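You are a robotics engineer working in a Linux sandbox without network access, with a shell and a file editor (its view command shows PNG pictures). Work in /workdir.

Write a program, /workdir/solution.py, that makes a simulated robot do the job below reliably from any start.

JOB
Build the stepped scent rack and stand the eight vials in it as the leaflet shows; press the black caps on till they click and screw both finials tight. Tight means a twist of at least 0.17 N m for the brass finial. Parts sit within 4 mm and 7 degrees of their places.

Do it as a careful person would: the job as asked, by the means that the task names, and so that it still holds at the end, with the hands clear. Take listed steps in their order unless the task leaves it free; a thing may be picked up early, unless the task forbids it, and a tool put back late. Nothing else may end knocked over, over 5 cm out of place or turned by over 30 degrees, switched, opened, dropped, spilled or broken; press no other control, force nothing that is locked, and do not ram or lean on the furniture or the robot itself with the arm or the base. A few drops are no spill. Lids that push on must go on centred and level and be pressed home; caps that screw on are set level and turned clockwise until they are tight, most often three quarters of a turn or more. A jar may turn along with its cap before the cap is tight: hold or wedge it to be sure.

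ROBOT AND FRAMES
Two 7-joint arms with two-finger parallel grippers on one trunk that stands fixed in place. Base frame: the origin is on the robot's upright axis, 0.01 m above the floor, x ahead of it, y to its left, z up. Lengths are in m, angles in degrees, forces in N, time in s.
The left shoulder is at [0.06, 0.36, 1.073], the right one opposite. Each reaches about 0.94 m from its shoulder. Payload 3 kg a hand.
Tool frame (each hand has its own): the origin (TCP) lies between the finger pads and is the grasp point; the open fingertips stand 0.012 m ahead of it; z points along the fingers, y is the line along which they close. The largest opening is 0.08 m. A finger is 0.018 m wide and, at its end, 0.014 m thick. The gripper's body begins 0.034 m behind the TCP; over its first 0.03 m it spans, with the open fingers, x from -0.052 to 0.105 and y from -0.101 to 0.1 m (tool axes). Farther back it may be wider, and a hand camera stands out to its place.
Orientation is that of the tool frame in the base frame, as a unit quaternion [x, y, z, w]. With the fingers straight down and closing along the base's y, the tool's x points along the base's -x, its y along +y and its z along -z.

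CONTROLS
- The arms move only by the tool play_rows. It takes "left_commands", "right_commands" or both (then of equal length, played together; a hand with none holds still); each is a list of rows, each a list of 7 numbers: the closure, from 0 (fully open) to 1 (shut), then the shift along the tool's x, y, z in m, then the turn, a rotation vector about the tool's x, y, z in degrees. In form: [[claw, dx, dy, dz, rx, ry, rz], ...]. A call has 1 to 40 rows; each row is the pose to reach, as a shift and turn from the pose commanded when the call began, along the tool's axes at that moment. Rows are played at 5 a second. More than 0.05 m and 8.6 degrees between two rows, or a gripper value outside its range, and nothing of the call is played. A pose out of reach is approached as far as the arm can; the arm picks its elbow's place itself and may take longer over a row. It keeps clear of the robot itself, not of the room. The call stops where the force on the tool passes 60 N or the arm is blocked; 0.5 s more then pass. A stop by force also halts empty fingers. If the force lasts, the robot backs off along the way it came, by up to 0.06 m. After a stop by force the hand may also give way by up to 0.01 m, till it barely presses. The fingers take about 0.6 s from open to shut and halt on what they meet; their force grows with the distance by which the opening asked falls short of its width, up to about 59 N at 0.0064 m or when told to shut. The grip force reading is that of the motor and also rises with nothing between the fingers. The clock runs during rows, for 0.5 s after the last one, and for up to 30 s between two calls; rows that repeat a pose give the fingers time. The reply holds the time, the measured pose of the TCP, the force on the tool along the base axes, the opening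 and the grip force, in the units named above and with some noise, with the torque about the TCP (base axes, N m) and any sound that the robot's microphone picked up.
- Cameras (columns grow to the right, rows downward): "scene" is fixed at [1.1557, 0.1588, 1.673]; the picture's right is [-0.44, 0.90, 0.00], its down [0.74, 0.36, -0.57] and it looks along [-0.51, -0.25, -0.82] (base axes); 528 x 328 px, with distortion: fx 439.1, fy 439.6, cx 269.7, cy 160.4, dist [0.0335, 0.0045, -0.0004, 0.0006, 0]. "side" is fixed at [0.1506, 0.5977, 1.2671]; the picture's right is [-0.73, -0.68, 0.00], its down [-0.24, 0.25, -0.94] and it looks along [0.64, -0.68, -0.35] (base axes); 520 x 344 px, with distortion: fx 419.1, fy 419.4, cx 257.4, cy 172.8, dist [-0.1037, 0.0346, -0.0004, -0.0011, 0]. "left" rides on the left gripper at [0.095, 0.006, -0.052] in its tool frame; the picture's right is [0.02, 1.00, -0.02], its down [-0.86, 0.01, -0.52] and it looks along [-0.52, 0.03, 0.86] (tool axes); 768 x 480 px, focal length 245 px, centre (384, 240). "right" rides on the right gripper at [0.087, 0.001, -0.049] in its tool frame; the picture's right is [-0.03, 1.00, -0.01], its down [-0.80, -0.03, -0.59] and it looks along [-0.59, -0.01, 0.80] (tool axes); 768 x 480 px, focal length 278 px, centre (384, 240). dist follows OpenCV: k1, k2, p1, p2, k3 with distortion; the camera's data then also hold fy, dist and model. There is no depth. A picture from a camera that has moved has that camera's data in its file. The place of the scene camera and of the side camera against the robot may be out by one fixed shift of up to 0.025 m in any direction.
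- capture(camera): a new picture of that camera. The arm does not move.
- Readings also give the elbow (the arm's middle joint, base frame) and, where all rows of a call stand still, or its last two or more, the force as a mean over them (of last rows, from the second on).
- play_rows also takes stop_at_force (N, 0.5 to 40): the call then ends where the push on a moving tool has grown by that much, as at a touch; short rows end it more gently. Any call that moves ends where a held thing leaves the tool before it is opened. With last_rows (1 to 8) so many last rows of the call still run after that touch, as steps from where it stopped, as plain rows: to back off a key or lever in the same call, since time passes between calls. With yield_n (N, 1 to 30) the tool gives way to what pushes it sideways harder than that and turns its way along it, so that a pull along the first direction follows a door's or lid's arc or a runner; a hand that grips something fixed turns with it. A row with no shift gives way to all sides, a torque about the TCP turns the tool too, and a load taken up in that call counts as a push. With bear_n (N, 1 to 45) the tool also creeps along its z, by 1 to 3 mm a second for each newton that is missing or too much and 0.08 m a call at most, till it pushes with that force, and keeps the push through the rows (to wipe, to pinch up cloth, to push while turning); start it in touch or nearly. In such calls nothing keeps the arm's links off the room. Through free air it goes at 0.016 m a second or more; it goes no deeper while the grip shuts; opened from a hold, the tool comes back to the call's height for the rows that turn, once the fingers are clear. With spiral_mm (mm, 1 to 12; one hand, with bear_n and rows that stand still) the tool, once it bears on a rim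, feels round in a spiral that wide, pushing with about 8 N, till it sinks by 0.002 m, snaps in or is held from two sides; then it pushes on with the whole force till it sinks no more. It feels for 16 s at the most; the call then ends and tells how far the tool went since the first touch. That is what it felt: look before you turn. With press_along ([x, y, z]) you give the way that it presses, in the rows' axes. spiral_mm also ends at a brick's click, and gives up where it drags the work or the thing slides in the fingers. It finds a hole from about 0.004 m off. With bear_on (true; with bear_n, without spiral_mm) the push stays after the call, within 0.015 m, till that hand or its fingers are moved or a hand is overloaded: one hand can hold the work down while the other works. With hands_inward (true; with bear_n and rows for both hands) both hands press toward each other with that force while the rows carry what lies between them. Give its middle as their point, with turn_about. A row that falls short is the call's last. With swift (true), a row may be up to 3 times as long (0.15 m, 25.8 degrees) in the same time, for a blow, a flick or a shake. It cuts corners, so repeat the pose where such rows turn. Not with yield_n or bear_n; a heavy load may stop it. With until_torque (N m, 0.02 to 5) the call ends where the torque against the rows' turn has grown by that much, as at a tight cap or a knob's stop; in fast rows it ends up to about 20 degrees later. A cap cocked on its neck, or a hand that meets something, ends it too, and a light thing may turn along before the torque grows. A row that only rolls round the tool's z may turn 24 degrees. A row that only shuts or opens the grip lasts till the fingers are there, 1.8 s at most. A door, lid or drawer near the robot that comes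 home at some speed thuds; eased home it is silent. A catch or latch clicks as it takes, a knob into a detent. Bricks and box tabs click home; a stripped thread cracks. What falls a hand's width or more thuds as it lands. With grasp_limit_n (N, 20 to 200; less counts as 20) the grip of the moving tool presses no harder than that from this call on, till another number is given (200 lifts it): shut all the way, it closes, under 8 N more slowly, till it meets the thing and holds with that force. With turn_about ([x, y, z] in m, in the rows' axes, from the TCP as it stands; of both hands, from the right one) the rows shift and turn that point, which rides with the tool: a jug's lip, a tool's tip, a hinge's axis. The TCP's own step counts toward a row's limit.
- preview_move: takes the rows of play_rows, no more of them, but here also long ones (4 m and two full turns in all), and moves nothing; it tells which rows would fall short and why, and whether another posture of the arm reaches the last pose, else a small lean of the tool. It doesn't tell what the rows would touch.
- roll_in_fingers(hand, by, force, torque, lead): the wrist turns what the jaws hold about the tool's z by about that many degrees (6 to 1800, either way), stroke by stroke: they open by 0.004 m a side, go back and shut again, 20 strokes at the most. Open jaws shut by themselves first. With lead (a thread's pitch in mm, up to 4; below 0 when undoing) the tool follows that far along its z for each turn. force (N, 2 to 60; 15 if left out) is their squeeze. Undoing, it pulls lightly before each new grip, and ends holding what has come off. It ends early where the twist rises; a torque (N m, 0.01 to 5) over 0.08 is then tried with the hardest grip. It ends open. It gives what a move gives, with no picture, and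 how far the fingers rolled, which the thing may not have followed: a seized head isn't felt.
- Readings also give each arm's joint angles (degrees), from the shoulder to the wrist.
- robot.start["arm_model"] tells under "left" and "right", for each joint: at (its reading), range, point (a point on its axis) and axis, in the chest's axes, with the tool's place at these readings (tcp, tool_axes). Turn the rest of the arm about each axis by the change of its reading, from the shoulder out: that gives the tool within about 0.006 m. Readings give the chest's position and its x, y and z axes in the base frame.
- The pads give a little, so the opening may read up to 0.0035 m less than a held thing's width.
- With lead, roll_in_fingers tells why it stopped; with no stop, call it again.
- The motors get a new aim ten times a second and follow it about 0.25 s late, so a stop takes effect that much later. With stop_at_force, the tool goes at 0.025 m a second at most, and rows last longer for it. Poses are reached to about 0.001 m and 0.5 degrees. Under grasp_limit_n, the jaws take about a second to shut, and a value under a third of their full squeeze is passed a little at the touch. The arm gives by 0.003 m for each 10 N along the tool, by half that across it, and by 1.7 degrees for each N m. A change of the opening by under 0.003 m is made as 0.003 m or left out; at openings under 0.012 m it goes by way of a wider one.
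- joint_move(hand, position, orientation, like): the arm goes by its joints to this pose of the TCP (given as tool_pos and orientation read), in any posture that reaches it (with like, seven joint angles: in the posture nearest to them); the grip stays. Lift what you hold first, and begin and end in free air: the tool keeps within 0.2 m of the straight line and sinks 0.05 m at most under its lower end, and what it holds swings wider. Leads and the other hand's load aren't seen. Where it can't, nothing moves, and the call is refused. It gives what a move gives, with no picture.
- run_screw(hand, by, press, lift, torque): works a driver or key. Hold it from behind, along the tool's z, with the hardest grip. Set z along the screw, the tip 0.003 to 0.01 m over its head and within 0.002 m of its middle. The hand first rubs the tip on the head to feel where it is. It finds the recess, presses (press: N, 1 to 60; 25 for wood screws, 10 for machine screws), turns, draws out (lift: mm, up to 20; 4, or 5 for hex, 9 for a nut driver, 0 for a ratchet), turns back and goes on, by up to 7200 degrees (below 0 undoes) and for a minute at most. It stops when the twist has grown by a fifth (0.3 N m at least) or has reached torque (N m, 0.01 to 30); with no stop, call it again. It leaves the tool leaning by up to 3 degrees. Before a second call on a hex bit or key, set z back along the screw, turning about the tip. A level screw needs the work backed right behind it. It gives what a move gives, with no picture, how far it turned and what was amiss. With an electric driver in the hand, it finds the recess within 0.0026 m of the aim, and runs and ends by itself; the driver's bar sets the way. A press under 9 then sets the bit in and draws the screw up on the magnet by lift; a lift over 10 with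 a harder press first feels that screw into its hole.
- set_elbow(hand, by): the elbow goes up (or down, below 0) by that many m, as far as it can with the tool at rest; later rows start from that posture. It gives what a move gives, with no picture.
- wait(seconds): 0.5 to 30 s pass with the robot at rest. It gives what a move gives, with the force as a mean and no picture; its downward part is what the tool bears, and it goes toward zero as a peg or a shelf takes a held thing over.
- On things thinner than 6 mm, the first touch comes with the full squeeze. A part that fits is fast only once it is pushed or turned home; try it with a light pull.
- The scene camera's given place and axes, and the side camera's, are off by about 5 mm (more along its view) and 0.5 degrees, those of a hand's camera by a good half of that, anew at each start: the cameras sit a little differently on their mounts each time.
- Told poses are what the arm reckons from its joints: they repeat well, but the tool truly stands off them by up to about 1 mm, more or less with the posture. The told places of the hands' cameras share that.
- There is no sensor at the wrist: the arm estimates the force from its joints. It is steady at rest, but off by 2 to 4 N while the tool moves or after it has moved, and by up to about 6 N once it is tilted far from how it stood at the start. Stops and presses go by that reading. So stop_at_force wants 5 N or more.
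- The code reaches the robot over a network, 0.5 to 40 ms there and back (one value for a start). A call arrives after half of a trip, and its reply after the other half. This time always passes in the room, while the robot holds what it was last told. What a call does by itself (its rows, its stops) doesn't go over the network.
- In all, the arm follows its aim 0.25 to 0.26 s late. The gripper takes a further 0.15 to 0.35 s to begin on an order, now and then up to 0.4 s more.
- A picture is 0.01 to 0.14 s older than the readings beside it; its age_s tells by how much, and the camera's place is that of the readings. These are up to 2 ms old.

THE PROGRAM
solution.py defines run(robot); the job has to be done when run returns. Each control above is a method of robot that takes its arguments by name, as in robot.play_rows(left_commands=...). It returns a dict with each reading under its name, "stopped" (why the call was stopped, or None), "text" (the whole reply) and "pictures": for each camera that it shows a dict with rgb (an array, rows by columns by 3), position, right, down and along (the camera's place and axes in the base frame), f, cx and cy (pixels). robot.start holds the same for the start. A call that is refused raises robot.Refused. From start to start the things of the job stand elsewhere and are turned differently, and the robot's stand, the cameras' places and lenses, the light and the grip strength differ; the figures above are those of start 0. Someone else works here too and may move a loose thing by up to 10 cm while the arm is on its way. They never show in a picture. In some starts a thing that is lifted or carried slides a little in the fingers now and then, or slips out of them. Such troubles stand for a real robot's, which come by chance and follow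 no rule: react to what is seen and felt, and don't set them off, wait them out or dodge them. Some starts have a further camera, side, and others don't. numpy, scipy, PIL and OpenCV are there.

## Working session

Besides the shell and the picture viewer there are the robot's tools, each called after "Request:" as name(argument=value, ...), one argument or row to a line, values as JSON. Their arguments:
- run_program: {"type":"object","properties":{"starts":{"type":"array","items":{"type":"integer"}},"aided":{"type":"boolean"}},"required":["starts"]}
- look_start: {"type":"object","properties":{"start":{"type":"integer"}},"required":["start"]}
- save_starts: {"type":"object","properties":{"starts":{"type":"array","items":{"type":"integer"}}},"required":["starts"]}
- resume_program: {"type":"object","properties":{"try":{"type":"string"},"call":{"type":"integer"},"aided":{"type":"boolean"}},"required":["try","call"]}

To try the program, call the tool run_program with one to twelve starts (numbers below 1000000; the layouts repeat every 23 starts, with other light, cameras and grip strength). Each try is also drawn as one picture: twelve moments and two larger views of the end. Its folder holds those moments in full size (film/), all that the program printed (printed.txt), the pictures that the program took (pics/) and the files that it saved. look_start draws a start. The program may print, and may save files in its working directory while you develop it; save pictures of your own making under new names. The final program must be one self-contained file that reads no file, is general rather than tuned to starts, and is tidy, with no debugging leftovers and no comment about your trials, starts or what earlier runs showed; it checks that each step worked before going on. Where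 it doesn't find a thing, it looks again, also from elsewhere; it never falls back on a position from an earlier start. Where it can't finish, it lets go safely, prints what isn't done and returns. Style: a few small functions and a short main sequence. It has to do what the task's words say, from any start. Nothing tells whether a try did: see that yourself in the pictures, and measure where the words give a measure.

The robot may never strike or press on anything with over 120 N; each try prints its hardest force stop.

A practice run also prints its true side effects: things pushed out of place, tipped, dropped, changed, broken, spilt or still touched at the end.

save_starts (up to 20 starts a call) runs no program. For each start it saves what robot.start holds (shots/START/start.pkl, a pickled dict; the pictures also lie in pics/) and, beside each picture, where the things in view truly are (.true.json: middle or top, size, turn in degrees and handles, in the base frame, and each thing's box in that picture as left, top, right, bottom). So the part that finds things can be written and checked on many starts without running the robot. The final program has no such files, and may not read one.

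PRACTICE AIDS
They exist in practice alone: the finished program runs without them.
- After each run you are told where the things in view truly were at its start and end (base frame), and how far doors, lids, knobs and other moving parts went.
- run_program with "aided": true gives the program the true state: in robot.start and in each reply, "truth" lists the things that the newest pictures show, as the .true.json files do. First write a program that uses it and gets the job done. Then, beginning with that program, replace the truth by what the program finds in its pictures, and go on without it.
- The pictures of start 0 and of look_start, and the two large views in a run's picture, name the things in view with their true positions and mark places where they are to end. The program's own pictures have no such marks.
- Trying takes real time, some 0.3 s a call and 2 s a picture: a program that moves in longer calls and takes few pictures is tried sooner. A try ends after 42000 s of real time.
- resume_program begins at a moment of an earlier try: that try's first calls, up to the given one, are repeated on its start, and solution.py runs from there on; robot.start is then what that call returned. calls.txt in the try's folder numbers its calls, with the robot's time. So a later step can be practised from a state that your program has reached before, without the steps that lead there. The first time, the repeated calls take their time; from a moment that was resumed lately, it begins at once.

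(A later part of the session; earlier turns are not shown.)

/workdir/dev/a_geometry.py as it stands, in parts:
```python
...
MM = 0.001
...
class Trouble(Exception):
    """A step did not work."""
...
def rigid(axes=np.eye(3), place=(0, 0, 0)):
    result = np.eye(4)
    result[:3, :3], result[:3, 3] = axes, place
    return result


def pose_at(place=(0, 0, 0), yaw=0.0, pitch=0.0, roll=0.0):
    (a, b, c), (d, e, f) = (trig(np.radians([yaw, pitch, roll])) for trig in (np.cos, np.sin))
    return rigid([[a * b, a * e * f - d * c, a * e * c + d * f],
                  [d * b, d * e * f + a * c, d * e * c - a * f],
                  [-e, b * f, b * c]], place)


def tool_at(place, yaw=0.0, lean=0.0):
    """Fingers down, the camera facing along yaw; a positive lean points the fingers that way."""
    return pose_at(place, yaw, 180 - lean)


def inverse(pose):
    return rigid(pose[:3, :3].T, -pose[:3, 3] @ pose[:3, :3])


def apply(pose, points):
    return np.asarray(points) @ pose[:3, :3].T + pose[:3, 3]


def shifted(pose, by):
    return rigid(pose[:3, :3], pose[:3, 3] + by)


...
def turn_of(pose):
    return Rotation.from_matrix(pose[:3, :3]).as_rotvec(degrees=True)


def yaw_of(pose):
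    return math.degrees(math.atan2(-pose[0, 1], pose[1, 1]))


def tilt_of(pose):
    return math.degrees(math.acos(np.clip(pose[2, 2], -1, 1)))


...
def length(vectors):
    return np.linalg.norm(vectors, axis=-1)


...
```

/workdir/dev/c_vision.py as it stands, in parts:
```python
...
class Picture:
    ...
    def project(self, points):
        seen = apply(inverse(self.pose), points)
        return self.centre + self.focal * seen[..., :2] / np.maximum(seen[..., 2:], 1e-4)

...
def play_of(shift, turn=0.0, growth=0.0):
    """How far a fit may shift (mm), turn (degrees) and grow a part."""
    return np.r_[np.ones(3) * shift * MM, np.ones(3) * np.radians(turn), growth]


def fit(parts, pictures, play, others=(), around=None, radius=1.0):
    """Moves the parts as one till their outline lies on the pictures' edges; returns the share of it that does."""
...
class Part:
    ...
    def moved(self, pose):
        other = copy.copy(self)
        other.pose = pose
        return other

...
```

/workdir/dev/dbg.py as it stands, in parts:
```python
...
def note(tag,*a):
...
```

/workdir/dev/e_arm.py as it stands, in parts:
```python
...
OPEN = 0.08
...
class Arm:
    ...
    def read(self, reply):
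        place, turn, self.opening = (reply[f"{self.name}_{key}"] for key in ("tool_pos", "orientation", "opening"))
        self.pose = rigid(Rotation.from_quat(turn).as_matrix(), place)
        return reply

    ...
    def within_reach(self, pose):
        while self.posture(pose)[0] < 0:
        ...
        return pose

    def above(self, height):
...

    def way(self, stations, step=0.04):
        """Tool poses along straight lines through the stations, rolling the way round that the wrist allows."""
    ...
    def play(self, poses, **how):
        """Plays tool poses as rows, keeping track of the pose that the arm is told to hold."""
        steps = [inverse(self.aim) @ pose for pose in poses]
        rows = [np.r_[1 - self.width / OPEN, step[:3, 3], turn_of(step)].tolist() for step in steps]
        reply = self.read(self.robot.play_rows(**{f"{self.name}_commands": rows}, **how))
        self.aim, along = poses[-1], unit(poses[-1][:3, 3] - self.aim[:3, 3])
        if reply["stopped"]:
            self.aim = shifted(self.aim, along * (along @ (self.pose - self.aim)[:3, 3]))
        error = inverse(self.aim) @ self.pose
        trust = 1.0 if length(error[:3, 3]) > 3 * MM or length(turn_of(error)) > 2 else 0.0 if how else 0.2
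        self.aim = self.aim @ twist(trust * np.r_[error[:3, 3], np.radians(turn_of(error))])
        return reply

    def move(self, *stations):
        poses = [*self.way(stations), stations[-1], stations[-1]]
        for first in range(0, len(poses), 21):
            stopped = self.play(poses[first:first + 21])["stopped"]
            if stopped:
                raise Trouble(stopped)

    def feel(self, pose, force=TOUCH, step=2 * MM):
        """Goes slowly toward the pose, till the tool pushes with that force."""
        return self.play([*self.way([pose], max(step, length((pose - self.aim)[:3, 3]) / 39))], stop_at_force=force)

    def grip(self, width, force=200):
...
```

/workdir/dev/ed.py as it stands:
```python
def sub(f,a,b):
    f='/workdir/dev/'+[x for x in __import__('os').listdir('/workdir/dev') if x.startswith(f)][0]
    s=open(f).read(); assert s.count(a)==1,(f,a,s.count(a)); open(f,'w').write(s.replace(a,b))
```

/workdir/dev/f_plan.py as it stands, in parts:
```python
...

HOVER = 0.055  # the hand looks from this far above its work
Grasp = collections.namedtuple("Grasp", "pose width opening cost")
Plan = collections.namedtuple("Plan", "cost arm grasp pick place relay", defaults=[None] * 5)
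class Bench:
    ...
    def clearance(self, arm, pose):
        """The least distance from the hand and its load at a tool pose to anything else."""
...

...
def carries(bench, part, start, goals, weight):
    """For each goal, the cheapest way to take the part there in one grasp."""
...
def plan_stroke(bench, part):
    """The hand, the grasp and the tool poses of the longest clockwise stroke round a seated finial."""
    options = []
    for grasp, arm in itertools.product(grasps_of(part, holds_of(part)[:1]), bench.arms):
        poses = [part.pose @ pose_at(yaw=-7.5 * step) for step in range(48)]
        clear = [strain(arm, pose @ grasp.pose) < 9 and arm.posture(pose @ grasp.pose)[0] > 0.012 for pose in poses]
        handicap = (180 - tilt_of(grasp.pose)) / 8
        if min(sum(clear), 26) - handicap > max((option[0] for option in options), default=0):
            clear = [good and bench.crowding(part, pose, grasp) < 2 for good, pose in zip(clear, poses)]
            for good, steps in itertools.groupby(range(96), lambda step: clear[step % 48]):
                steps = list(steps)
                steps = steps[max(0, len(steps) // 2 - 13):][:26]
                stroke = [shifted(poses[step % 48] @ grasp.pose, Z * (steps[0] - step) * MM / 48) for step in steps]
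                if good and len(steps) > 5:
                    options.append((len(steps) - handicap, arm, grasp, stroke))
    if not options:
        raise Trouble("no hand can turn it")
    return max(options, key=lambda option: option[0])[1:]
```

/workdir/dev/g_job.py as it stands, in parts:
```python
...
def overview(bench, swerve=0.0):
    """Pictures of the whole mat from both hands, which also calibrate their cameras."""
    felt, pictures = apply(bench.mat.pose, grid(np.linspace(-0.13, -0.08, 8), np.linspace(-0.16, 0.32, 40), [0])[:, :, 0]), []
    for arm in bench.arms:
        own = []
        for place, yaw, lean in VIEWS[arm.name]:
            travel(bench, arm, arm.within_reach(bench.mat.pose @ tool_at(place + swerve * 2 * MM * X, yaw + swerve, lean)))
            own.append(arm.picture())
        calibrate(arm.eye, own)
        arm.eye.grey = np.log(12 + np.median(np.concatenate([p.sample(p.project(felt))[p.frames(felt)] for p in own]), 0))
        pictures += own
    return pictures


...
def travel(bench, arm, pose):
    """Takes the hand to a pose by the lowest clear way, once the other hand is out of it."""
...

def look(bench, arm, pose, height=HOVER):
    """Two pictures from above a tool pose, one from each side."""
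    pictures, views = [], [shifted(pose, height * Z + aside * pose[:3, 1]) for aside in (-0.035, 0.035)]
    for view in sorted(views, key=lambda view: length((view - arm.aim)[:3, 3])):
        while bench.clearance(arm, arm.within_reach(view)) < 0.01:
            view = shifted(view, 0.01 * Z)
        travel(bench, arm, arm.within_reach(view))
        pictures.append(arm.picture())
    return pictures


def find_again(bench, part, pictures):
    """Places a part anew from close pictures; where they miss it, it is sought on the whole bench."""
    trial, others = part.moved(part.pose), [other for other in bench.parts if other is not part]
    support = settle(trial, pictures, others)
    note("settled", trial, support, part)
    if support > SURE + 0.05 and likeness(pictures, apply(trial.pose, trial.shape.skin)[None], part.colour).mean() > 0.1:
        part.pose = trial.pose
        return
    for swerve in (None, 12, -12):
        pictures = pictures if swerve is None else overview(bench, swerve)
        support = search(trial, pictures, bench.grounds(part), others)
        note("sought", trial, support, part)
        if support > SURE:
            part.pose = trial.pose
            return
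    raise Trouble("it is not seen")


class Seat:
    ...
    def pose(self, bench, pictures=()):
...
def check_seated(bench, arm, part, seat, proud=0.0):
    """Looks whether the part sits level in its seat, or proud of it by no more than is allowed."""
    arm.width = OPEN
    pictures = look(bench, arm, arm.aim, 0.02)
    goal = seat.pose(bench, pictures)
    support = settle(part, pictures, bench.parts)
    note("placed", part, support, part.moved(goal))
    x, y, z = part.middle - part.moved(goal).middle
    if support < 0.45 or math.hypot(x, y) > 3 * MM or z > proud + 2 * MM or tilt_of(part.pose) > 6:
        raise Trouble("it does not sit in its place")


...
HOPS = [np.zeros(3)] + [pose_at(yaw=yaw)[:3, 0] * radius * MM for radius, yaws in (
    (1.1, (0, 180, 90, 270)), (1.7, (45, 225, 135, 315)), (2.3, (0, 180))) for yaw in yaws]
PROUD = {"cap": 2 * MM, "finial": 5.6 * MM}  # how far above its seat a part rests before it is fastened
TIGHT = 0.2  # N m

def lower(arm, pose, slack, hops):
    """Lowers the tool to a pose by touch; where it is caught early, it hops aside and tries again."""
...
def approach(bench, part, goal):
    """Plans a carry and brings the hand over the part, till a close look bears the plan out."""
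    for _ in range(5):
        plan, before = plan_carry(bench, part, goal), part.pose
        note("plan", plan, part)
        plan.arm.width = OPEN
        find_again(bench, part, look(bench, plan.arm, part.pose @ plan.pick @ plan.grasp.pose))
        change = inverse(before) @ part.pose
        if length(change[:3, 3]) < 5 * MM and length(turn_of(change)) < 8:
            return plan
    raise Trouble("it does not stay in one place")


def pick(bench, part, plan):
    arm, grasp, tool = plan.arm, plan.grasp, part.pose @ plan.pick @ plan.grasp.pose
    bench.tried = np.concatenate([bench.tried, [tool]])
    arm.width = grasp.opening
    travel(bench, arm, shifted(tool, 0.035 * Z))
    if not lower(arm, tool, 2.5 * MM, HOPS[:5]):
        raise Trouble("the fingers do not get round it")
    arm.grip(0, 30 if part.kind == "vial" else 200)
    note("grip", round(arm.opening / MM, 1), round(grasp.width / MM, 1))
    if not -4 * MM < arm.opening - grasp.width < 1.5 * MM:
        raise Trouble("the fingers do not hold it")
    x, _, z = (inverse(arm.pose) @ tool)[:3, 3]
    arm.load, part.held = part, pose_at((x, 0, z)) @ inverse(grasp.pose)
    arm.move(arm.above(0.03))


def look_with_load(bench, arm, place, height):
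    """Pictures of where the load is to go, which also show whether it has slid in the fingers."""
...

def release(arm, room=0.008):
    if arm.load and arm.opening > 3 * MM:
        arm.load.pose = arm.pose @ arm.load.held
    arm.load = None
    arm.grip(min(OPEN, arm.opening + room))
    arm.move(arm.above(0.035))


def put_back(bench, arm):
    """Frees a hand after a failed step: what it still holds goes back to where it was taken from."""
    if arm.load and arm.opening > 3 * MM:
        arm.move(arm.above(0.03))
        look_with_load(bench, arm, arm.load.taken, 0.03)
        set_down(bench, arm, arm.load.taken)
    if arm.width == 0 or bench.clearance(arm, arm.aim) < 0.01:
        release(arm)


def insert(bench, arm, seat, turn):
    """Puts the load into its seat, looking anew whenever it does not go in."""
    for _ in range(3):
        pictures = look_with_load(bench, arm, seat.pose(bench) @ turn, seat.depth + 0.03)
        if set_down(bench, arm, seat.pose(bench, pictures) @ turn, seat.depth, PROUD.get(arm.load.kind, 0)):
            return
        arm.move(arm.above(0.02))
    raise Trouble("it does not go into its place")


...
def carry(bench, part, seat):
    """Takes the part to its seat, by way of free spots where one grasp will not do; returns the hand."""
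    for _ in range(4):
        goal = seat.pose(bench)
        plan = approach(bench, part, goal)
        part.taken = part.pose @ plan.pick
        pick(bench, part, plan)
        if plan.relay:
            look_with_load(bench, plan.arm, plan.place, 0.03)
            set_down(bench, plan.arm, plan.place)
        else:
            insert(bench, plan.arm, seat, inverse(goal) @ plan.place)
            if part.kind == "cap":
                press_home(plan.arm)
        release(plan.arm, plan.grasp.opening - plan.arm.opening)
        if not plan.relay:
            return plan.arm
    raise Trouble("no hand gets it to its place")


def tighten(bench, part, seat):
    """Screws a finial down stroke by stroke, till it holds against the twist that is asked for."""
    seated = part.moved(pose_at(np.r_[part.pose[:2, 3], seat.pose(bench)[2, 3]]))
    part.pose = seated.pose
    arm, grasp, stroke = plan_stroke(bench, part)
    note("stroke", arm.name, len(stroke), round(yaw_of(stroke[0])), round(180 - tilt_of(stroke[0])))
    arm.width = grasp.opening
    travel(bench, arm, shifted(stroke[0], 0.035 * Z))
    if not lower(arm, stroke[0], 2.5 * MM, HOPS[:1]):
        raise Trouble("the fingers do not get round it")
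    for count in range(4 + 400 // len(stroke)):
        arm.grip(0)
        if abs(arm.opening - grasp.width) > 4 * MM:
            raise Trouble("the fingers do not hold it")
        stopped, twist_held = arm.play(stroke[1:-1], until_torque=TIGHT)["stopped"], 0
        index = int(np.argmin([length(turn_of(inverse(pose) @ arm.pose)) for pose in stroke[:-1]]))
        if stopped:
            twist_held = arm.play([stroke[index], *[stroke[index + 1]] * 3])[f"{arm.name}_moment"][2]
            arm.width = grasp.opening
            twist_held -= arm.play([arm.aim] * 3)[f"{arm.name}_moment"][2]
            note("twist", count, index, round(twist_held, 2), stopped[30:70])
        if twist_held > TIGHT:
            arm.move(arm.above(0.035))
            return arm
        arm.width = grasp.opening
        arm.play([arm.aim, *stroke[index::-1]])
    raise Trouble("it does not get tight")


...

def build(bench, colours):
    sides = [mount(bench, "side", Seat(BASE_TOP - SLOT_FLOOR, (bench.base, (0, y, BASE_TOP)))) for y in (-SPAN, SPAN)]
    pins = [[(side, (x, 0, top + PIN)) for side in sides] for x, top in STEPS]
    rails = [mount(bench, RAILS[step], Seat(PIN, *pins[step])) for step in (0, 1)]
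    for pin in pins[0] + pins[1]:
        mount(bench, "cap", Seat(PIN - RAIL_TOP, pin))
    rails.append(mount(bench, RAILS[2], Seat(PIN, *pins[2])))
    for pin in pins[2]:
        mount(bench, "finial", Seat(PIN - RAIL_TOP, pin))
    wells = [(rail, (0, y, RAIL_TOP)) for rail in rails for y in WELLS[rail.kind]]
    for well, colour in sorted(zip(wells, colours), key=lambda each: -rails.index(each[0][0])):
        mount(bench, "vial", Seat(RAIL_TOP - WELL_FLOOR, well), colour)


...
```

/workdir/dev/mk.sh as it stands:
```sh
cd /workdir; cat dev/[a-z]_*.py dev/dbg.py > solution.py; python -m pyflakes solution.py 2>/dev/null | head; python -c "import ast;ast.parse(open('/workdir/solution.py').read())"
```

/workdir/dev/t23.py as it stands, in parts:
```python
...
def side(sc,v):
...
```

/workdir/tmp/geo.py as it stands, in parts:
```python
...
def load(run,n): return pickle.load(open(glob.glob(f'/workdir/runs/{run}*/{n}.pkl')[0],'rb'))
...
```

Request:
resume_program(
  try="017_start19",
  call=336,
)

```text
start 19: the program ran to its end; ended at 676 s after 76 calls; force stops 0; side effects: none; picture: runs/018_start19/film.png
truly, at the start (base frame, m): stepped side middle [0.796, -0.203, 0.887], turned 84.0 degrees; stepped side middle [0.814, -0.14, 0.887], turned 83.0 degrees; three well rail middle [0.799, -0.58, 0.85], turned 74.0 degrees; red essence vial middle [0.681, -0.102, 0.861], turned -66.0 degrees; purple essence vial middle [0.737, -0.089, 0.861], turned -59.0 degrees; teal essence vial middle [0.761, -0.036, 0.861], turned 48.0 degrees; three well rail middle [0.648, -0.595, 0.85], turned 90.0 degrees; yellow essence vial middle [0.819, -0.074, 0.861], turned -78.0 degrees; pink essence vial middle [0.708, -0.143, 0.861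], turned -88.0 degrees; blue essence vial middle [0.696, -0.011, 0.861], turned 2.0 degrees; two well rail middle [0.736, -0.575, 0.85], turned -104.0 degrees; orange essence vial middle [0.869, -0.067, 0.861], turned -113.0 degrees; green essence vial middle [0.842, -0.1, 0.861], turned 112.0 degrees; black pin cap middle [0.646, -0.168, 0.836], turned -170.0 degrees; black pin cap middle [0.652, -0.254, 0.844], turned 132.0 degrees; black pin cap middle [0.691, -0.18, 0.844], turned -59.0 degrees
truly, at the end (base frame, m): stepped side middle [0.794, -0.268, 0.892], turned -96.0 degrees; stepped side middle [0.775, -0.435, 0.892], turned -97.0 degrees; three well rail middle [0.785, -0.352, 0.901], turned 84.0 degrees; red essence vial middle [0.681, -0.102, 0.861], turned -66.0 degrees; purple essence vial middle [0.737, -0.089, 0.861], turned -59.0 degrees; teal essence vial middle [0.762, -0.036, 0.861], turned 48.0 degrees; three well rail middle [0.748, -0.347, 0.875], turned 84.0 degrees; yellow essence vial middle [0.819, -0.074, 0.861], turned -78.0 degrees; pink essence vial middle [0.708, -0.143, 0.861], turned -88.0 degrees; blue essence vial middle [0.696, -0.011, 0.861], turned 2.0 degrees; two well rail middle [0.822, -0.356, 0.927], turned -96.0 degrees; orange essence vial middle [0.869, -0.067, 0.861], turned -113.0 degrees; green essence vial middle [0.842, -0.1, 0.861], turned 112.0 degrees; black pin cap middle [0.794, -0.268, 0.915], turned -161.0 degrees; black pin cap middle [0.738, -0.431, 0.889], turned 124.0 degrees; black pin cap middle [0.757, -0.264, 0.889], turned -140.0 degrees
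200 0 4 50.0 0.0216 0.0216 [0.1, 0.2, 0.28, 0.26, 0.3, 0.31, 0.26, 0.14, 0.06, -0.07, -0.09, 0.06] [0.03, 0.03] -0.06
25 0 4 24.0 0.0224 0.022 [0.08, 0.06, 0.03, -0.14, 0.08, 0.18, 0.19, 0.07, 0.04, 0.04, 0.07, 0.03] [0.0, -0.01] -0.01
200 -2 4 50.0 0.022 0.0216 [0.16, 0.12, 0.04, -0.06, 0.12, 0.26, 0.3, 0.28, 0.2, 0.12, 0.01, 0.01] [-0.01, -0.02] -0.04
200 0 12 50.0 0.022 0.0216 [0.18, 0.14, 0.16, -0.02, 0.26] [0.09, 0.06] -0.07
```

```bash
cd /workdir && python - <<'E'
import sys; sys.path.insert(0,'/workdir/dev')
from ed import sub
def between(f,a,b,new):
    f='/workdir/dev/'+f; s=open(f).read(); i=s.index(a); j=s.index(b,i); open(f,'w').write(s[:i]+new+s[j:])
between('g_job.py','def tighten','def build','''def turn_once(arm, grasp, stroke):
    """One stroke of screwing; returns how many steps it turned and the twist that the finial held at its end."""
    free, done = arm.twist, len(stroke) - 1
    arm.grip(0)
    check_grip(arm, grasp)
    if arm.play(stroke[1:], until_torque=TIGHT + 0.03)["stopped"]:
        done = int(np.argmin([length(turn_of(inverse(pose) @ arm.pose)) for pose in stroke]))
        for done in range(done + 1, min(done + 6, len(stroke))):
            arm.play(stroke[done - 1:done + 1])
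            if arm.twist - free > TIGHT + 0.06:
                break
    held = arm.twist
    arm.grip(grasp.opening)
    return done, held - arm.twist


def screw_tight(bench, part):
    """Turns a finial that sits on its pin, stroke by stroke, till it holds against the twist asked for."""
    arm, grasp, stroke = plan_stroke(bench, part)
    note("stroke", arm.name, len(stroke), round(yaw_of(stroke[0])), round(180 - tilt_of(stroke[0])))
    reach_round(bench, arm, grasp, stroke[0])
    turned = 0
    while turned < 7.5 * 360:
        steps, twist_held = turn_once(arm, grasp, stroke)
        turned += max(steps, 4) * STROKE_STEP
        if steps < len(stroke) - 1 or twist_held > 0.1: note("twist", turned, steps, round(twist_held, 2), "torque")
        if twist_held > TIGHT:
            arm.move(arm.above(0.035))
            return arm
        arm.play(stroke[steps::-1])
    raise Trouble("it does not get tight")


def put_in(bench, part, seat):
    check_seated(bench, carry(bench, part, seat), part, seat, PROUD.get(part.kind, 0))


def tighten(bench, part, seat):
    part.pose = pose_at(np.r_[part.pose[:2, 3], seat.pose(bench)[2, 3]])
    check_seated(bench, screw_tight(bench, part), part, seat, -0.5 * MM)


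def persist(step, tries, bench, part, seat):
    """Does a step, freeing the hands and starting over where it fails."""
    for left in reversed(range(tries)):
        try:
            return step(bench, part, seat)
        except Trouble as trouble:
            note("TROUBLE", f"{part.name}: {trouble}")
            for arm in bench.arms:
                put_back(bench, arm)
            if not left:
                raise Trouble(f"{part.name}: {trouble}") from None


def mount(bench, kind, seat, colour=None):
    """Fits the handiest loose part of that kind into the seat."""
    choice = [part for part in bench.loose if part.kind == kind and colour in (None, part.colour)]
    part = min(choice, key=lambda part: carries(bench, part, part.pose, [seat.pose(bench)], 2)[0].cost)
    note("==", part.name)
    persist(put_in, 3, bench, part, seat)
    if kind == "finial":
        persist(tighten, 2, bench, part, seat)
    part.pose = seat.pose(bench)
    bench.loose.remove(part)
    bench.rack.append(part)
    return part


''')
between('g_job.py','def pick','def release','''def reach_round(bench, arm, grasp, tool):
    """Lowers the open fingers round a part."""
    bench.tried = np.concatenate([bench.tried, [tool]])
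    arm.width = grasp.opening
    travel(bench, arm, shifted(tool, 0.03 * Z))
    if not lower(arm, tool, 2.5 * MM, HOPS[:5]):
        raise Trouble("the fingers do not get round it")


def check_grip(arm, grasp):
    if not -4 * MM < arm.opening - grasp.width < 1.5 * MM:
        raise Trouble("the fingers do not hold it")


def pick(bench, part, plan):
    arm, grasp, tool = plan.arm, plan.grasp, part.pose @ plan.pick @ plan.grasp.pose
    reach_round(bench, arm, grasp, tool)
    arm.grip(0, 30 if part.kind == "vial" else 200)
    note("grip", round(arm.opening / MM, 1), round(grasp.width / MM, 1))
    check_grip(arm, grasp)
    x, _, z = (inverse(arm.pose) @ tool)[:3, 3]
    arm.load, part.held, part.taken = part, pose_at((x, 0, z)) @ inverse(grasp.pose), part.pose @ plan.pick
    arm.move(arm.above(0.03))


def feel_load(part, picture):
    """Corrects how the part lies in the fingers, in case it has slid."""
    view, kept, slid = copy.copy(picture), part.moved(part.held), part.moved(part.held)
    view.told, view.tool = view.eye.mount, np.eye(4)
    support = fit([kept], [view], play_of((0.15, 0.7, 0.5), 0.2), around=np.zeros(3))
    note("held", kept, support, part.moved(part.held))
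    better = [fit([slid], [view], play_of((1.5, 1, 4), (0.5, 7, 0.5)), around=np.zeros(3)) for _ in range(2)][-1]
    before, after = (view.project(apply(pose, part.shape.skin)) for pose in (part.held, slid.pose))
    has_slid = better > support + 0.02 and length(after - before).mean() > 3
    if has_slid: note("slid", slid, better, part.moved(part.held))
    part.held = slid.pose if has_slid else kept.pose
    picture.load = part.moved(picture.tool @ part.held)


def hover(bench, arm, place, depth=0.0):
    """Brings the load over a place; returns a picture of both."""
    picture = picture_from(bench, arm, shifted(place @ inverse(arm.load.held), (depth + 0.022) * Z), 2 * MM)
    feel_load(arm.load, picture)
    return picture


def set_down(arm, place, depth=0.0, proud=0.0):
    """Lowers the load to a place that lies a depth under its mouth; returns whether it got there."""
    tool = place @ inverse(arm.load.held)
    arm.move(shifted(tool, (depth + 0.018) * Z), shifted(tool, (depth + 4 * MM) * Z))
    return lower(arm, shifted(tool, -3 * MM * Z), 3 * MM + min(proud + 4 * MM, (proud + depth) / 2 or 1), HOPS if depth else HOPS[:1])


''')
between('g_job.py','def look(','def find_again','''def picture_from(bench, arm, view, room=0.01):
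    while bench.clearance(arm, arm.within_reach(view)) < room:
        view = shifted(view, 0.01 * Z)
    travel(bench, arm, arm.within_reach(view))
    return arm.picture()


def look(bench, arm, pose, height):
    """Two pictures from above a tool pose, one from each side."""
    arm.width, views = OPEN, [shifted(pose, height * Z + aside * pose[:3, 1]) for aside in (-0.035, 0.035)]
    return [picture_from(bench, arm, view) for view in sorted(views, key=lambda view: length((view - arm.aim)[:3, 3]))]


''')
sub('g_',"""    arm.width = OPEN
    pictures = look(bench, arm, arm.aim, 0.02)""","""    pictures = look(bench, arm, arm.aim, 0.02)""")
sub('g_',"""        plan.arm.width = OPEN
""","")
sub('g_',"plan.grasp.pose))\n        change","plan.grasp.pose, 0.055))\n        change")
sub('g_',"""        look_with_load(bench, arm, arm.load.taken, 0.03)
        set_down(bench, arm, arm.load.taken)""","""        hover(bench, arm, arm.load.taken)
        set_down(arm, arm.load.taken)""")
sub('g_',"""        pictures = look_with_load(bench, arm, seat.pose(bench) @ turn, seat.depth + 0.03)
        if set_down(bench, arm, seat.pose(bench, pictures) @ turn""","""        picture = hover(bench, arm, seat.pose(bench) @ turn, seat.depth)
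        if set_down(arm, seat.pose(bench, [picture]) @ turn""")
sub('g_',"""        part.taken = part.pose @ plan.pick
""","")
sub('g_',"""            look_with_load(bench, plan.arm, plan.place, 0.03)
            set_down(bench, plan.arm, plan.place)""","""            hover(bench, plan.arm, plan.place)
            set_down(plan.arm, plan.place)""")
sub('g_',"TIGHT = 0.2 ","TIGHT = 0.19 ")
sub('g_',"""            travel(bench, arm, arm.within_reach(bench.mat.pose @ tool_at(place + swerve * 2 * MM * X, yaw + swerve, lean)))
            own.append(arm.picture())""","""            own.append(picture_from(bench, arm, bench.mat.pose @ tool_at(place + swerve * 2 * MM * X, yaw + swerve, lean)))""")
sub('g_',"        own = []\n","        own, arm.width = [], OPEN\n")
sub('f_',"HOVER = 0.055  # the hand looks from this far above its work\n","STROKE_STEP = 7.5  # degrees\n")
sub('f_',"yaw=-7.5 * step","yaw=-STROKE_STEP * step")
sub('e_',"""        self.pose = rigid(Rotation.from_quat(turn).as_matrix(), place)
""","""        self.pose, self.twist = rigid(Rotation.from_quat(turn).as_matrix(), place), reply[f"{self.name}_moment"][2]
""")
between('e_arm.py','    def move','    def feel','''    def move(self, *stations):
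        poses = [*self.way(stations), stations[-1], stations[-1]]
        for first in range(0, len(poses), 21):
            rows = poses[first:first + 21]
            stopped = self.play(rows)["stopped"]
            if stopped or not near(self.aim, rows[-1], 5 * MM, 0.5):
                raise Trouble(stopped or "the arm falls short")

''')
sub('a_','''def yaw_of''','''def near(first, second, distance, angle):
    step = inverse(first) @ second
    return length(step[:3, 3]) < distance and length(turn_of(step)) < angle


def yaw_of''')
sub('e_',"trust = 1.0 if length(error[:3, 3]) > 3 * MM or length(turn_of(error)) > 2 else 0.0 if how else 0.2","trust = 1.0 if not near(self.aim, self.pose, 3 * MM, 2) else 0.0 if how else 0.2")
sub('g_',"""        change = inverse(before) @ part.pose
        if length(change[:3, 3]) < 5 * MM and length(turn_of(change)) < 8:""","""        if near(before, part.pose, 5 * MM, 8):""")
open('/workdir/dev/ed.py','a').write('''def between(f,a,b,new):
    f='/workdir/dev/'+[x for x in __import__('os').listdir('/workdir/dev') if x.startswith(f)][0]
    s=open(f).read(); i=s.index(a); j=s.index(b,i) if b else len(s); open(f,'w').write(s[:i]+new+s[j:])
''')
E
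sed -n '/def play/,/return reply/p' dev/e_arm.py; bash dev/mk.sh
```

```text
    def play(self, poses, **how):
        """Plays tool poses as rows, keeping track of the pose that the arm is told to hold."""
        steps = [inverse(self.aim) @ pose for pose in poses]
        rows = [np.r_[1 - self.width / OPEN, step[:3, 3], turn_of(step)].tolist() for step in steps]
        reply = self.read(self.robot.play_rows(**{f"{self.name}_commands": rows}, **how))
        self.aim, along = poses[-1], unit(poses[-1][:3, 3] - self.aim[:3, 3])
        if reply["stopped"]:
            self.aim = shifted(self.aim, along * (along @ (self.pose - self.aim)[:3, 3]))
        error = inverse(self.aim) @ self.pose
        trust = 1.0 if not near(self.aim, self.pose, 3 * MM, 2) else 0.0 if how else 0.2
        self.aim = self.aim @ twist(trust * np.r_[error[:3, 3], np.radians(turn_of(error))])
        return reply
```

```bash
cd /workdir; ls dev; wc -l dev/[a-z]_*.py; cat dev/mk.sh
```

```text
a_geometry.py
b_shapes.py
base0.py
both.sh
c_vision.py
d_search.py
dbg.py
devlib.py
e_arm.py
ed.py
f_plan.py
g_job.py
log.py
mk.sh
t1.py
t10.py
t11.py
t12.py
t13.py
t14.py
t15.py
t16.py
t17.py
t18.py
t19.py
t2.py
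t20.py
t21.py
t22.py
t23.py
t24.py
t25.py
t3.py
t4.py
t5.py
t6.py
t7.py
t8.py
t9.py
v.py
x1.py
x2.py
x3.py
x4.py
xlib.py
   93 dev/a_geometry.py
  196 dev/b_shapes.py
  208 dev/c_vision.py
  108 dev/d_search.py
   80 dev/e_arm.py
  160 dev/f_plan.py
  365 dev/g_job.py
 1210 total
cd /workdir; cat dev/[a-z]_*.py dev/dbg.py > solution.py; python -m pyflakes solution.py 2>/dev/null | head; python -c "import ast;ast.parse(open('/workdir/solution.py').read())"
```

```bash
cd /workdir; cat dev/a_*.py dev/b_*.py
```

```text
"""Builds the stepped scent rack and stands the vials in it as the leaflet shows.

The hand cameras find each part by colour and place it by fitting its outline.
Grasps are chosen for reach and clearance, and each step is checked before the next.
"""
import collections
import copy
import functools
import itertools
import math

import cv2
import numpy as np
from scipy.optimize import least_squares, linear_sum_assignment
from scipy.spatial.transform import Rotation

MM = 0.001
X, Y, Z = np.eye(3)


class Trouble(Exception):
    """A step did not work."""


# ---------------------------------------------------------------- poses (4 x 4)

def rigid(axes=np.eye(3), place=(0, 0, 0)):
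    result = np.eye(4)
    result[:3, :3], result[:3, 3] = axes, place
    return result


def pose_at(place=(0, 0, 0), yaw=0.0, pitch=0.0, roll=0.0):
    (a, b, c), (d, e, f) = (trig(np.radians([yaw, pitch, roll])) for trig in (np.cos, np.sin))
    return rigid([[a * b, a * e * f - d * c, a * e * c + d * f],
                  [d * b, d * e * f + a * c, d * e * c - a * f],
                  [-e, b * f, b * c]], place)


def tool_at(place, yaw=0.0, lean=0.0):
    """Fingers down, the camera facing along yaw; a positive lean points the fingers that way."""
    return pose_at(place, yaw, 180 - lean)


def inverse(pose):
    return rigid(pose[:3, :3].T, -pose[:3, 3] @ pose[:3, :3])


def apply(pose, points):
    return np.asarray(points) @ pose[:3, :3].T + pose[:3, 3]


def shifted(pose, by):
    return rigid(pose[:3, :3], pose[:3, 3] + by)


def twist(step):
    return rigid(Rotation.from_rotvec(step[3:6]).as_matrix(), step[:3])


def turn_of(pose):
    return Rotation.from_matrix(pose[:3, :3]).as_rotvec(degrees=True)


def near(first, second, distance, angle):
    step = inverse(first) @ second
    return length(step[:3, 3]) < distance and length(turn_of(step)) < angle


def yaw_of(pose):
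    return math.degrees(math.atan2(-pose[0, 1], pose[1, 1]))


def tilt_of(pose):
    return math.degrees(math.acos(np.clip(pose[2, 2], -1, 1)))


def wrapped(angle):
    return (angle + 180) % 360 - 180


def length(vectors):
    return np.linalg.norm(vectors, axis=-1)


def unit(vectors):
    return vectors / (length(vectors)[..., None] + 1e-12)


def grid(*axes):
    return np.stack(np.meshgrid(*axes, indexing="ij"), -1)


# ---------------------------------------------------------------- shapes (given in mm)

class Shape:
    """A solid of blocks and turned pieces, with the edges that a camera sees of it."""

    def __init__(self, scale=1.0, spacing=4.0):
        self.scale, self.size, self.spacing = scale, scale * MM, spacing
        self.boxes, self.round = np.zeros((0, 2, 3)), np.zeros(0, bool)
        self.creases = np.zeros((0, 4, 3))  # point, tangent and the normals of both faces
        self.flanks = np.zeros((0, 6))  # point on the axis, radius and the profile's slope

    def solid(self, low, high, is_round=False):
        self.boxes = np.concatenate([self.boxes, np.sort([[low, high]], 1) * self.size])
        self.round = np.append(self.round, is_round)
        return self

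    def crease(self, points, tangent, first, second):
        rows = np.stack(np.broadcast_arrays(points * self.size, tangent, first, second), 1)
        self.creases = np.concatenate([self.creases, rows])
        return self

    def line(self, start, end, first=Z, second=Z):
        along = np.subtract(end, start)
        count = max(6, round(length(along) / self.spacing))
        return self.crease(start + np.outer((np.arange(count) + 0.5) / count, along), unit(along), first, second)

    def frame(self, x, y, centre):
        corners = np.array([(-x, -y, 0), (x, -y, 0), (x, y, 0), (-x, y, 0)]) + centre
        for start, end in zip(corners, np.roll(corners, 1, 0)):
            self.line(start, end)
        return self

    def ring(self, centre, radius, first=(0, 1), second=(0, 1)):
        angles = np.linspace(0, 2 * np.pi, int(10 + 2 * radius), endpoint=False)
        out = np.outer(np.cos(angles), X) + np.outer(np.sin(angles), Y)
        return self.crease(centre + radius * out, np.cross(Z, out), *(r * out + z * Z for r, z in (first, second)))

    def block(self, low, high):
        ends, axes = np.array([low, high], float), np.eye(3)
        for along, i, j in itertools.product(range(3), (0, 1), (0, 1)):
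            a, b = (along + 1) % 3, (along + 2) % 3
            corner = ends[i, a] * axes[a] + ends[j, b] * axes[b]
            self.line(*(corner + np.outer(ends[:, along], axes[along])), (2 * i - 1) * axes[a], (2 * j - 1) * axes[b])
        self.solid(low, high)
        seams = (self.distances(self.creases[:, 0]) < 1e-5).sum(1) > 1
        self.creases = self.creases[~seams]
        return self

    def turned(self, profile, rims=(), x=0.0):
        """A piece turned about z from (radius, height) corners; rims names the sharp ones."""
        profile = np.array(profile, float)
        slopes = unit(np.diff(profile, axis=0))
        for start, end, slope in zip(profile, profile[1:], slopes):
            count = max(1, round(length(end - start) / 2))
            for radius, z in start + np.outer((np.arange(count) + 0.5) / count, end - start):
                self.flanks = np.vstack([self.flanks, [*np.array([x, 0, z, radius]) * self.size, *slope]])
            radius = (start[0] + end[0]) / 2
            if end[1] > start[1]:
                self.solid((x - radius, -radius, start[1]), (x + radius, radius, end[1]), True)
        normals = [(0, -1), *((dz, -dr) for dr, dz in slopes), (0, 1)]
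        for i in rims:
            self.ring((x, 0, profile[i, 1]), profile[i, 0], normals[i], normals[i + 1])
        return self

    def bounds(self):
        return np.array([self.boxes[:, 0].min(0), self.boxes[:, 1].max(0)])

    def distances(self, points):
        """Signed distance from each point to each solid."""
        half = (self.boxes[:, 1] - self.boxes[:, 0]) / 2
        offset = abs(points[:, None] - self.boxes.mean(1))
        offset[:, self.round, 0] = length(offset[:, self.round, :2])
        offset[:, self.round, 1] = 0
        return length(np.maximum(offset - half, 0)) + np.minimum((offset - half).max(2), 0)

    def skin(self):
        """Points spread over the surface."""
        points = []
        for (low, high), is_round in zip(self.boxes, self.round):
            step = 3 * MM + min(high - low) / 10
            cube = grid(*(np.linspace(-1, 1, 2 + int(span / step)) for span in high - low)).reshape(-1, 3)
            cube = cube[abs(cube).max(1) == 1]
            if is_round:
                cube[:, :2] = unit(cube[:, :2]) * abs(cube[:, :2]).max(1, keepdims=True)
            points.append((low + high + cube * (high - low)) / 2)
        return np.concatenate(points)

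    def hides(self, points, eye, margin):
        """Which points have a solid, grown by the margin, between them and the eye."""
        half = (self.boxes[:, 1] - self.boxes[:, 0]) / 2
        half[self.round, :2] *= 0.9 if margin > 0 else 0.7
        rate = 1 / (eye - points + 1e-12)[:, None]
        middle, spread = (self.boxes.mean(1) - points[:, None]) * rate, np.maximum(half + margin, 0) * abs(rate)
        return (np.maximum((middle - spread).max(2), 0) < np.minimum((middle + spread).min(2), 0.7)).any(1)

    def outline(self, eye):
        """Points and tangents of the edges seen from the eye."""
        facing = np.einsum("nkj,nj->nk", self.creases[:, 2:], eye - self.creases[:, 0]).max(1) > 0
        points, tangents = [self.creases[facing, 0]], [self.creases[facing, 1]]
        view, (radius, dr, dz) = eye - self.flanks[:, :3], self.flanks[:, 3:].T
        cosine = (radius * dz + view[:, 2] * dr) / (length(view[:, :2]) * dz + 1e-12)
        seen = abs(cosine) < 0.9
        for sign in (-1, 1):
            angle = np.arctan2(view[:, 1], view[:, 0]) + sign * np.arccos(np.clip(cosine, -1, 1))
            out = np.outer(np.cos(angle), X) + np.outer(np.sin(angle), Y)
            points.append((self.flanks[:, :3] + radius[:, None] * out)[seen])
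            tangents.append((dr[:, None] * out + np.outer(dz, Z))[seen])
        points, tangents = np.concatenate(points), np.concatenate(tangents)
        clear = ~self.hides(points, eye, -0.3 * MM)
        return points[clear], tangents[clear]


SPAN = 90.0  # from the middle of the rack to a side
BASE_TOP, SLOT_FLOOR = 18.0, 6.0
STEPS = ((-40.0, 27.5), (0.0, 55.7), (40.0, 84.0))  # place of the pin and height of the step, front to back
PIN = 23.3
RAIL_TOP, WELL_FLOOR = 14.0, 4.0
WELLS = {"three well rail": (-48.0, 0.0, 48.0), "two well rail": (-28.0, 28.0)}
RAILS = ("three well rail", "three well rail", "two well rail")


def base_shape(scale):
    shape = Shape(scale).block((-71.7, -109.8, 1.4), (71.7, 109.8, BASE_TOP))
    shape.creases = shape.creases[shape.creases[:, 0, 0] < 71 * shape.size]  # the back edge merges with the leaflet's
    for y in (-SPAN, SPAN):
        shape.frame(61, 5.9, (0, y, BASE_TOP))
    return shape


def side_shape(scale):
    shape = Shape(scale)
    for x, top in STEPS:
        shape.block((max(x - 20, -59.7), -4.9, 0), (min(x + 20, 59.7), 4.9, top))
    for x, top in STEPS:
        shape.turned([(2.9, top), (2.9, top + PIN - 1.6), (1.9, top + PIN)], (0, 2), x)
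    return shape


def rail_shape(scale, wells):
    shape = Shape(scale).block((-18.5, -105, 0), (18.5, 105, RAIL_TOP))
    for y, radius in [(-SPAN, 3.5), (SPAN, 3.5), *((y, 12.6) for y in wells)]:
        shape.ring((0, y, RAIL_TOP), radius)
    return shape


def mat_shape(scale):
    """The table and the mat with its battens, from where the base lies at first."""
    shape = Shape(scale).solid((-200, -900, -40), (600, 900, -8.4)).solid((-155, -369.5, -40), (78.5, 369.5, 0))
    shape.frame(116.75, 369.5, (-38.25, 0, 0))
    for y in (-316, -186):
        shape.solid((-142, y - 4.5, -9), (67, y + 4.5, 7))
    for y in (151.5, 168.5, 203.5, 220.5):
        shape.solid((-42, y - 2.5, -9), (42, y + 2.5, 12))
    return shape.solid((90, -900, -9), (600, -260, 85)).solid((160, 160, -9), (600, 900, 90))  # room for other things


def leaflet_shape(scale):
    """The leaflet, from the middle of its drawing of the rack from above."""
    shape = Shape(scale).solid((-110, -220, -200), (620, 710, 0)).frame(71.7, 109.8, (0, 0, 0))
    for (x, _), kind in zip(STEPS, RAILS):
        for y in WELLS[kind]:
            shape.ring((x, y, 0), 12.6)
    return shape


def shape_of(kind, scale):
    if kind in WELLS:
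        return rail_shape(scale, WELLS[kind])
    if kind == "cap":
        return Shape(scale).turned([(7.9, 0), (7.9, 12), (5, 14.4), (2, 15)], (0, 1))
    if kind == "finial":
        profile = [(7, 0), (7, 3.2), (12.5, 3.2), (12.5, 13.2), (6.7, 13.2), (7.3, 17), (6.1, 20), (1, 26.4)]
        return Shape(scale).turned(profile, (0, 2, 3)).ring((0, 0, 0), 2.9, (0, -1), (0, -1))
    if kind == "vial":
        return Shape(scale).turned([(11.9, 1.3), (11.9, 33), (10.3, 36), (8.2, 39), (6, 39.6), (6, 51.8)], (0, 5))
    return {"base": base_shape, "side": side_shape, "mat": mat_shape, "leaflet": leaflet_shape}[kind](scale)


@functools.lru_cache(None)
def hand_shape(opening):
    """The gripper in its tool frame; its edges are those of the fingers that its camera sees."""
    shape, gap = Shape(spacing=1.0), opening / MM / 2
    for s in (-1, 1):
        for x, inner, outer, near, far in ((9, 0, 14, -6, 12), (10.5, 4, 19, -12, -6),
                                           (10.5, 4, 23, -18, -12), (10.5, 0, 26.5, -34, -18)):
            shape.solid((-x, s * (gap + inner), near), (x, s * (gap + outer), far))
        for (y0, z0), (y1, z1) in (((8.8, -5), (8.8, 8)), ((8, 9), (0, 9)), ((14, -5), (14, 8)),
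                                   ((16, -7), (25.4, -21))):
            shape.line((9, s * (gap + y0), z0), (9, s * (gap + y1), z1), X, X)
    shape.solid((-22, -102, -60), (22, 102, -34)).solid((-32, -104, -126), (32, 104, -60))
    shape.solid((-53, -20, -100), (-30, 20, -54)).solid((-48, -48, -250), (48, 48, -100), True)
    return shape.solid((72, -22, -90), (116, 22, -46)).solid((30, -12, -105), (72, 12, -68))
```

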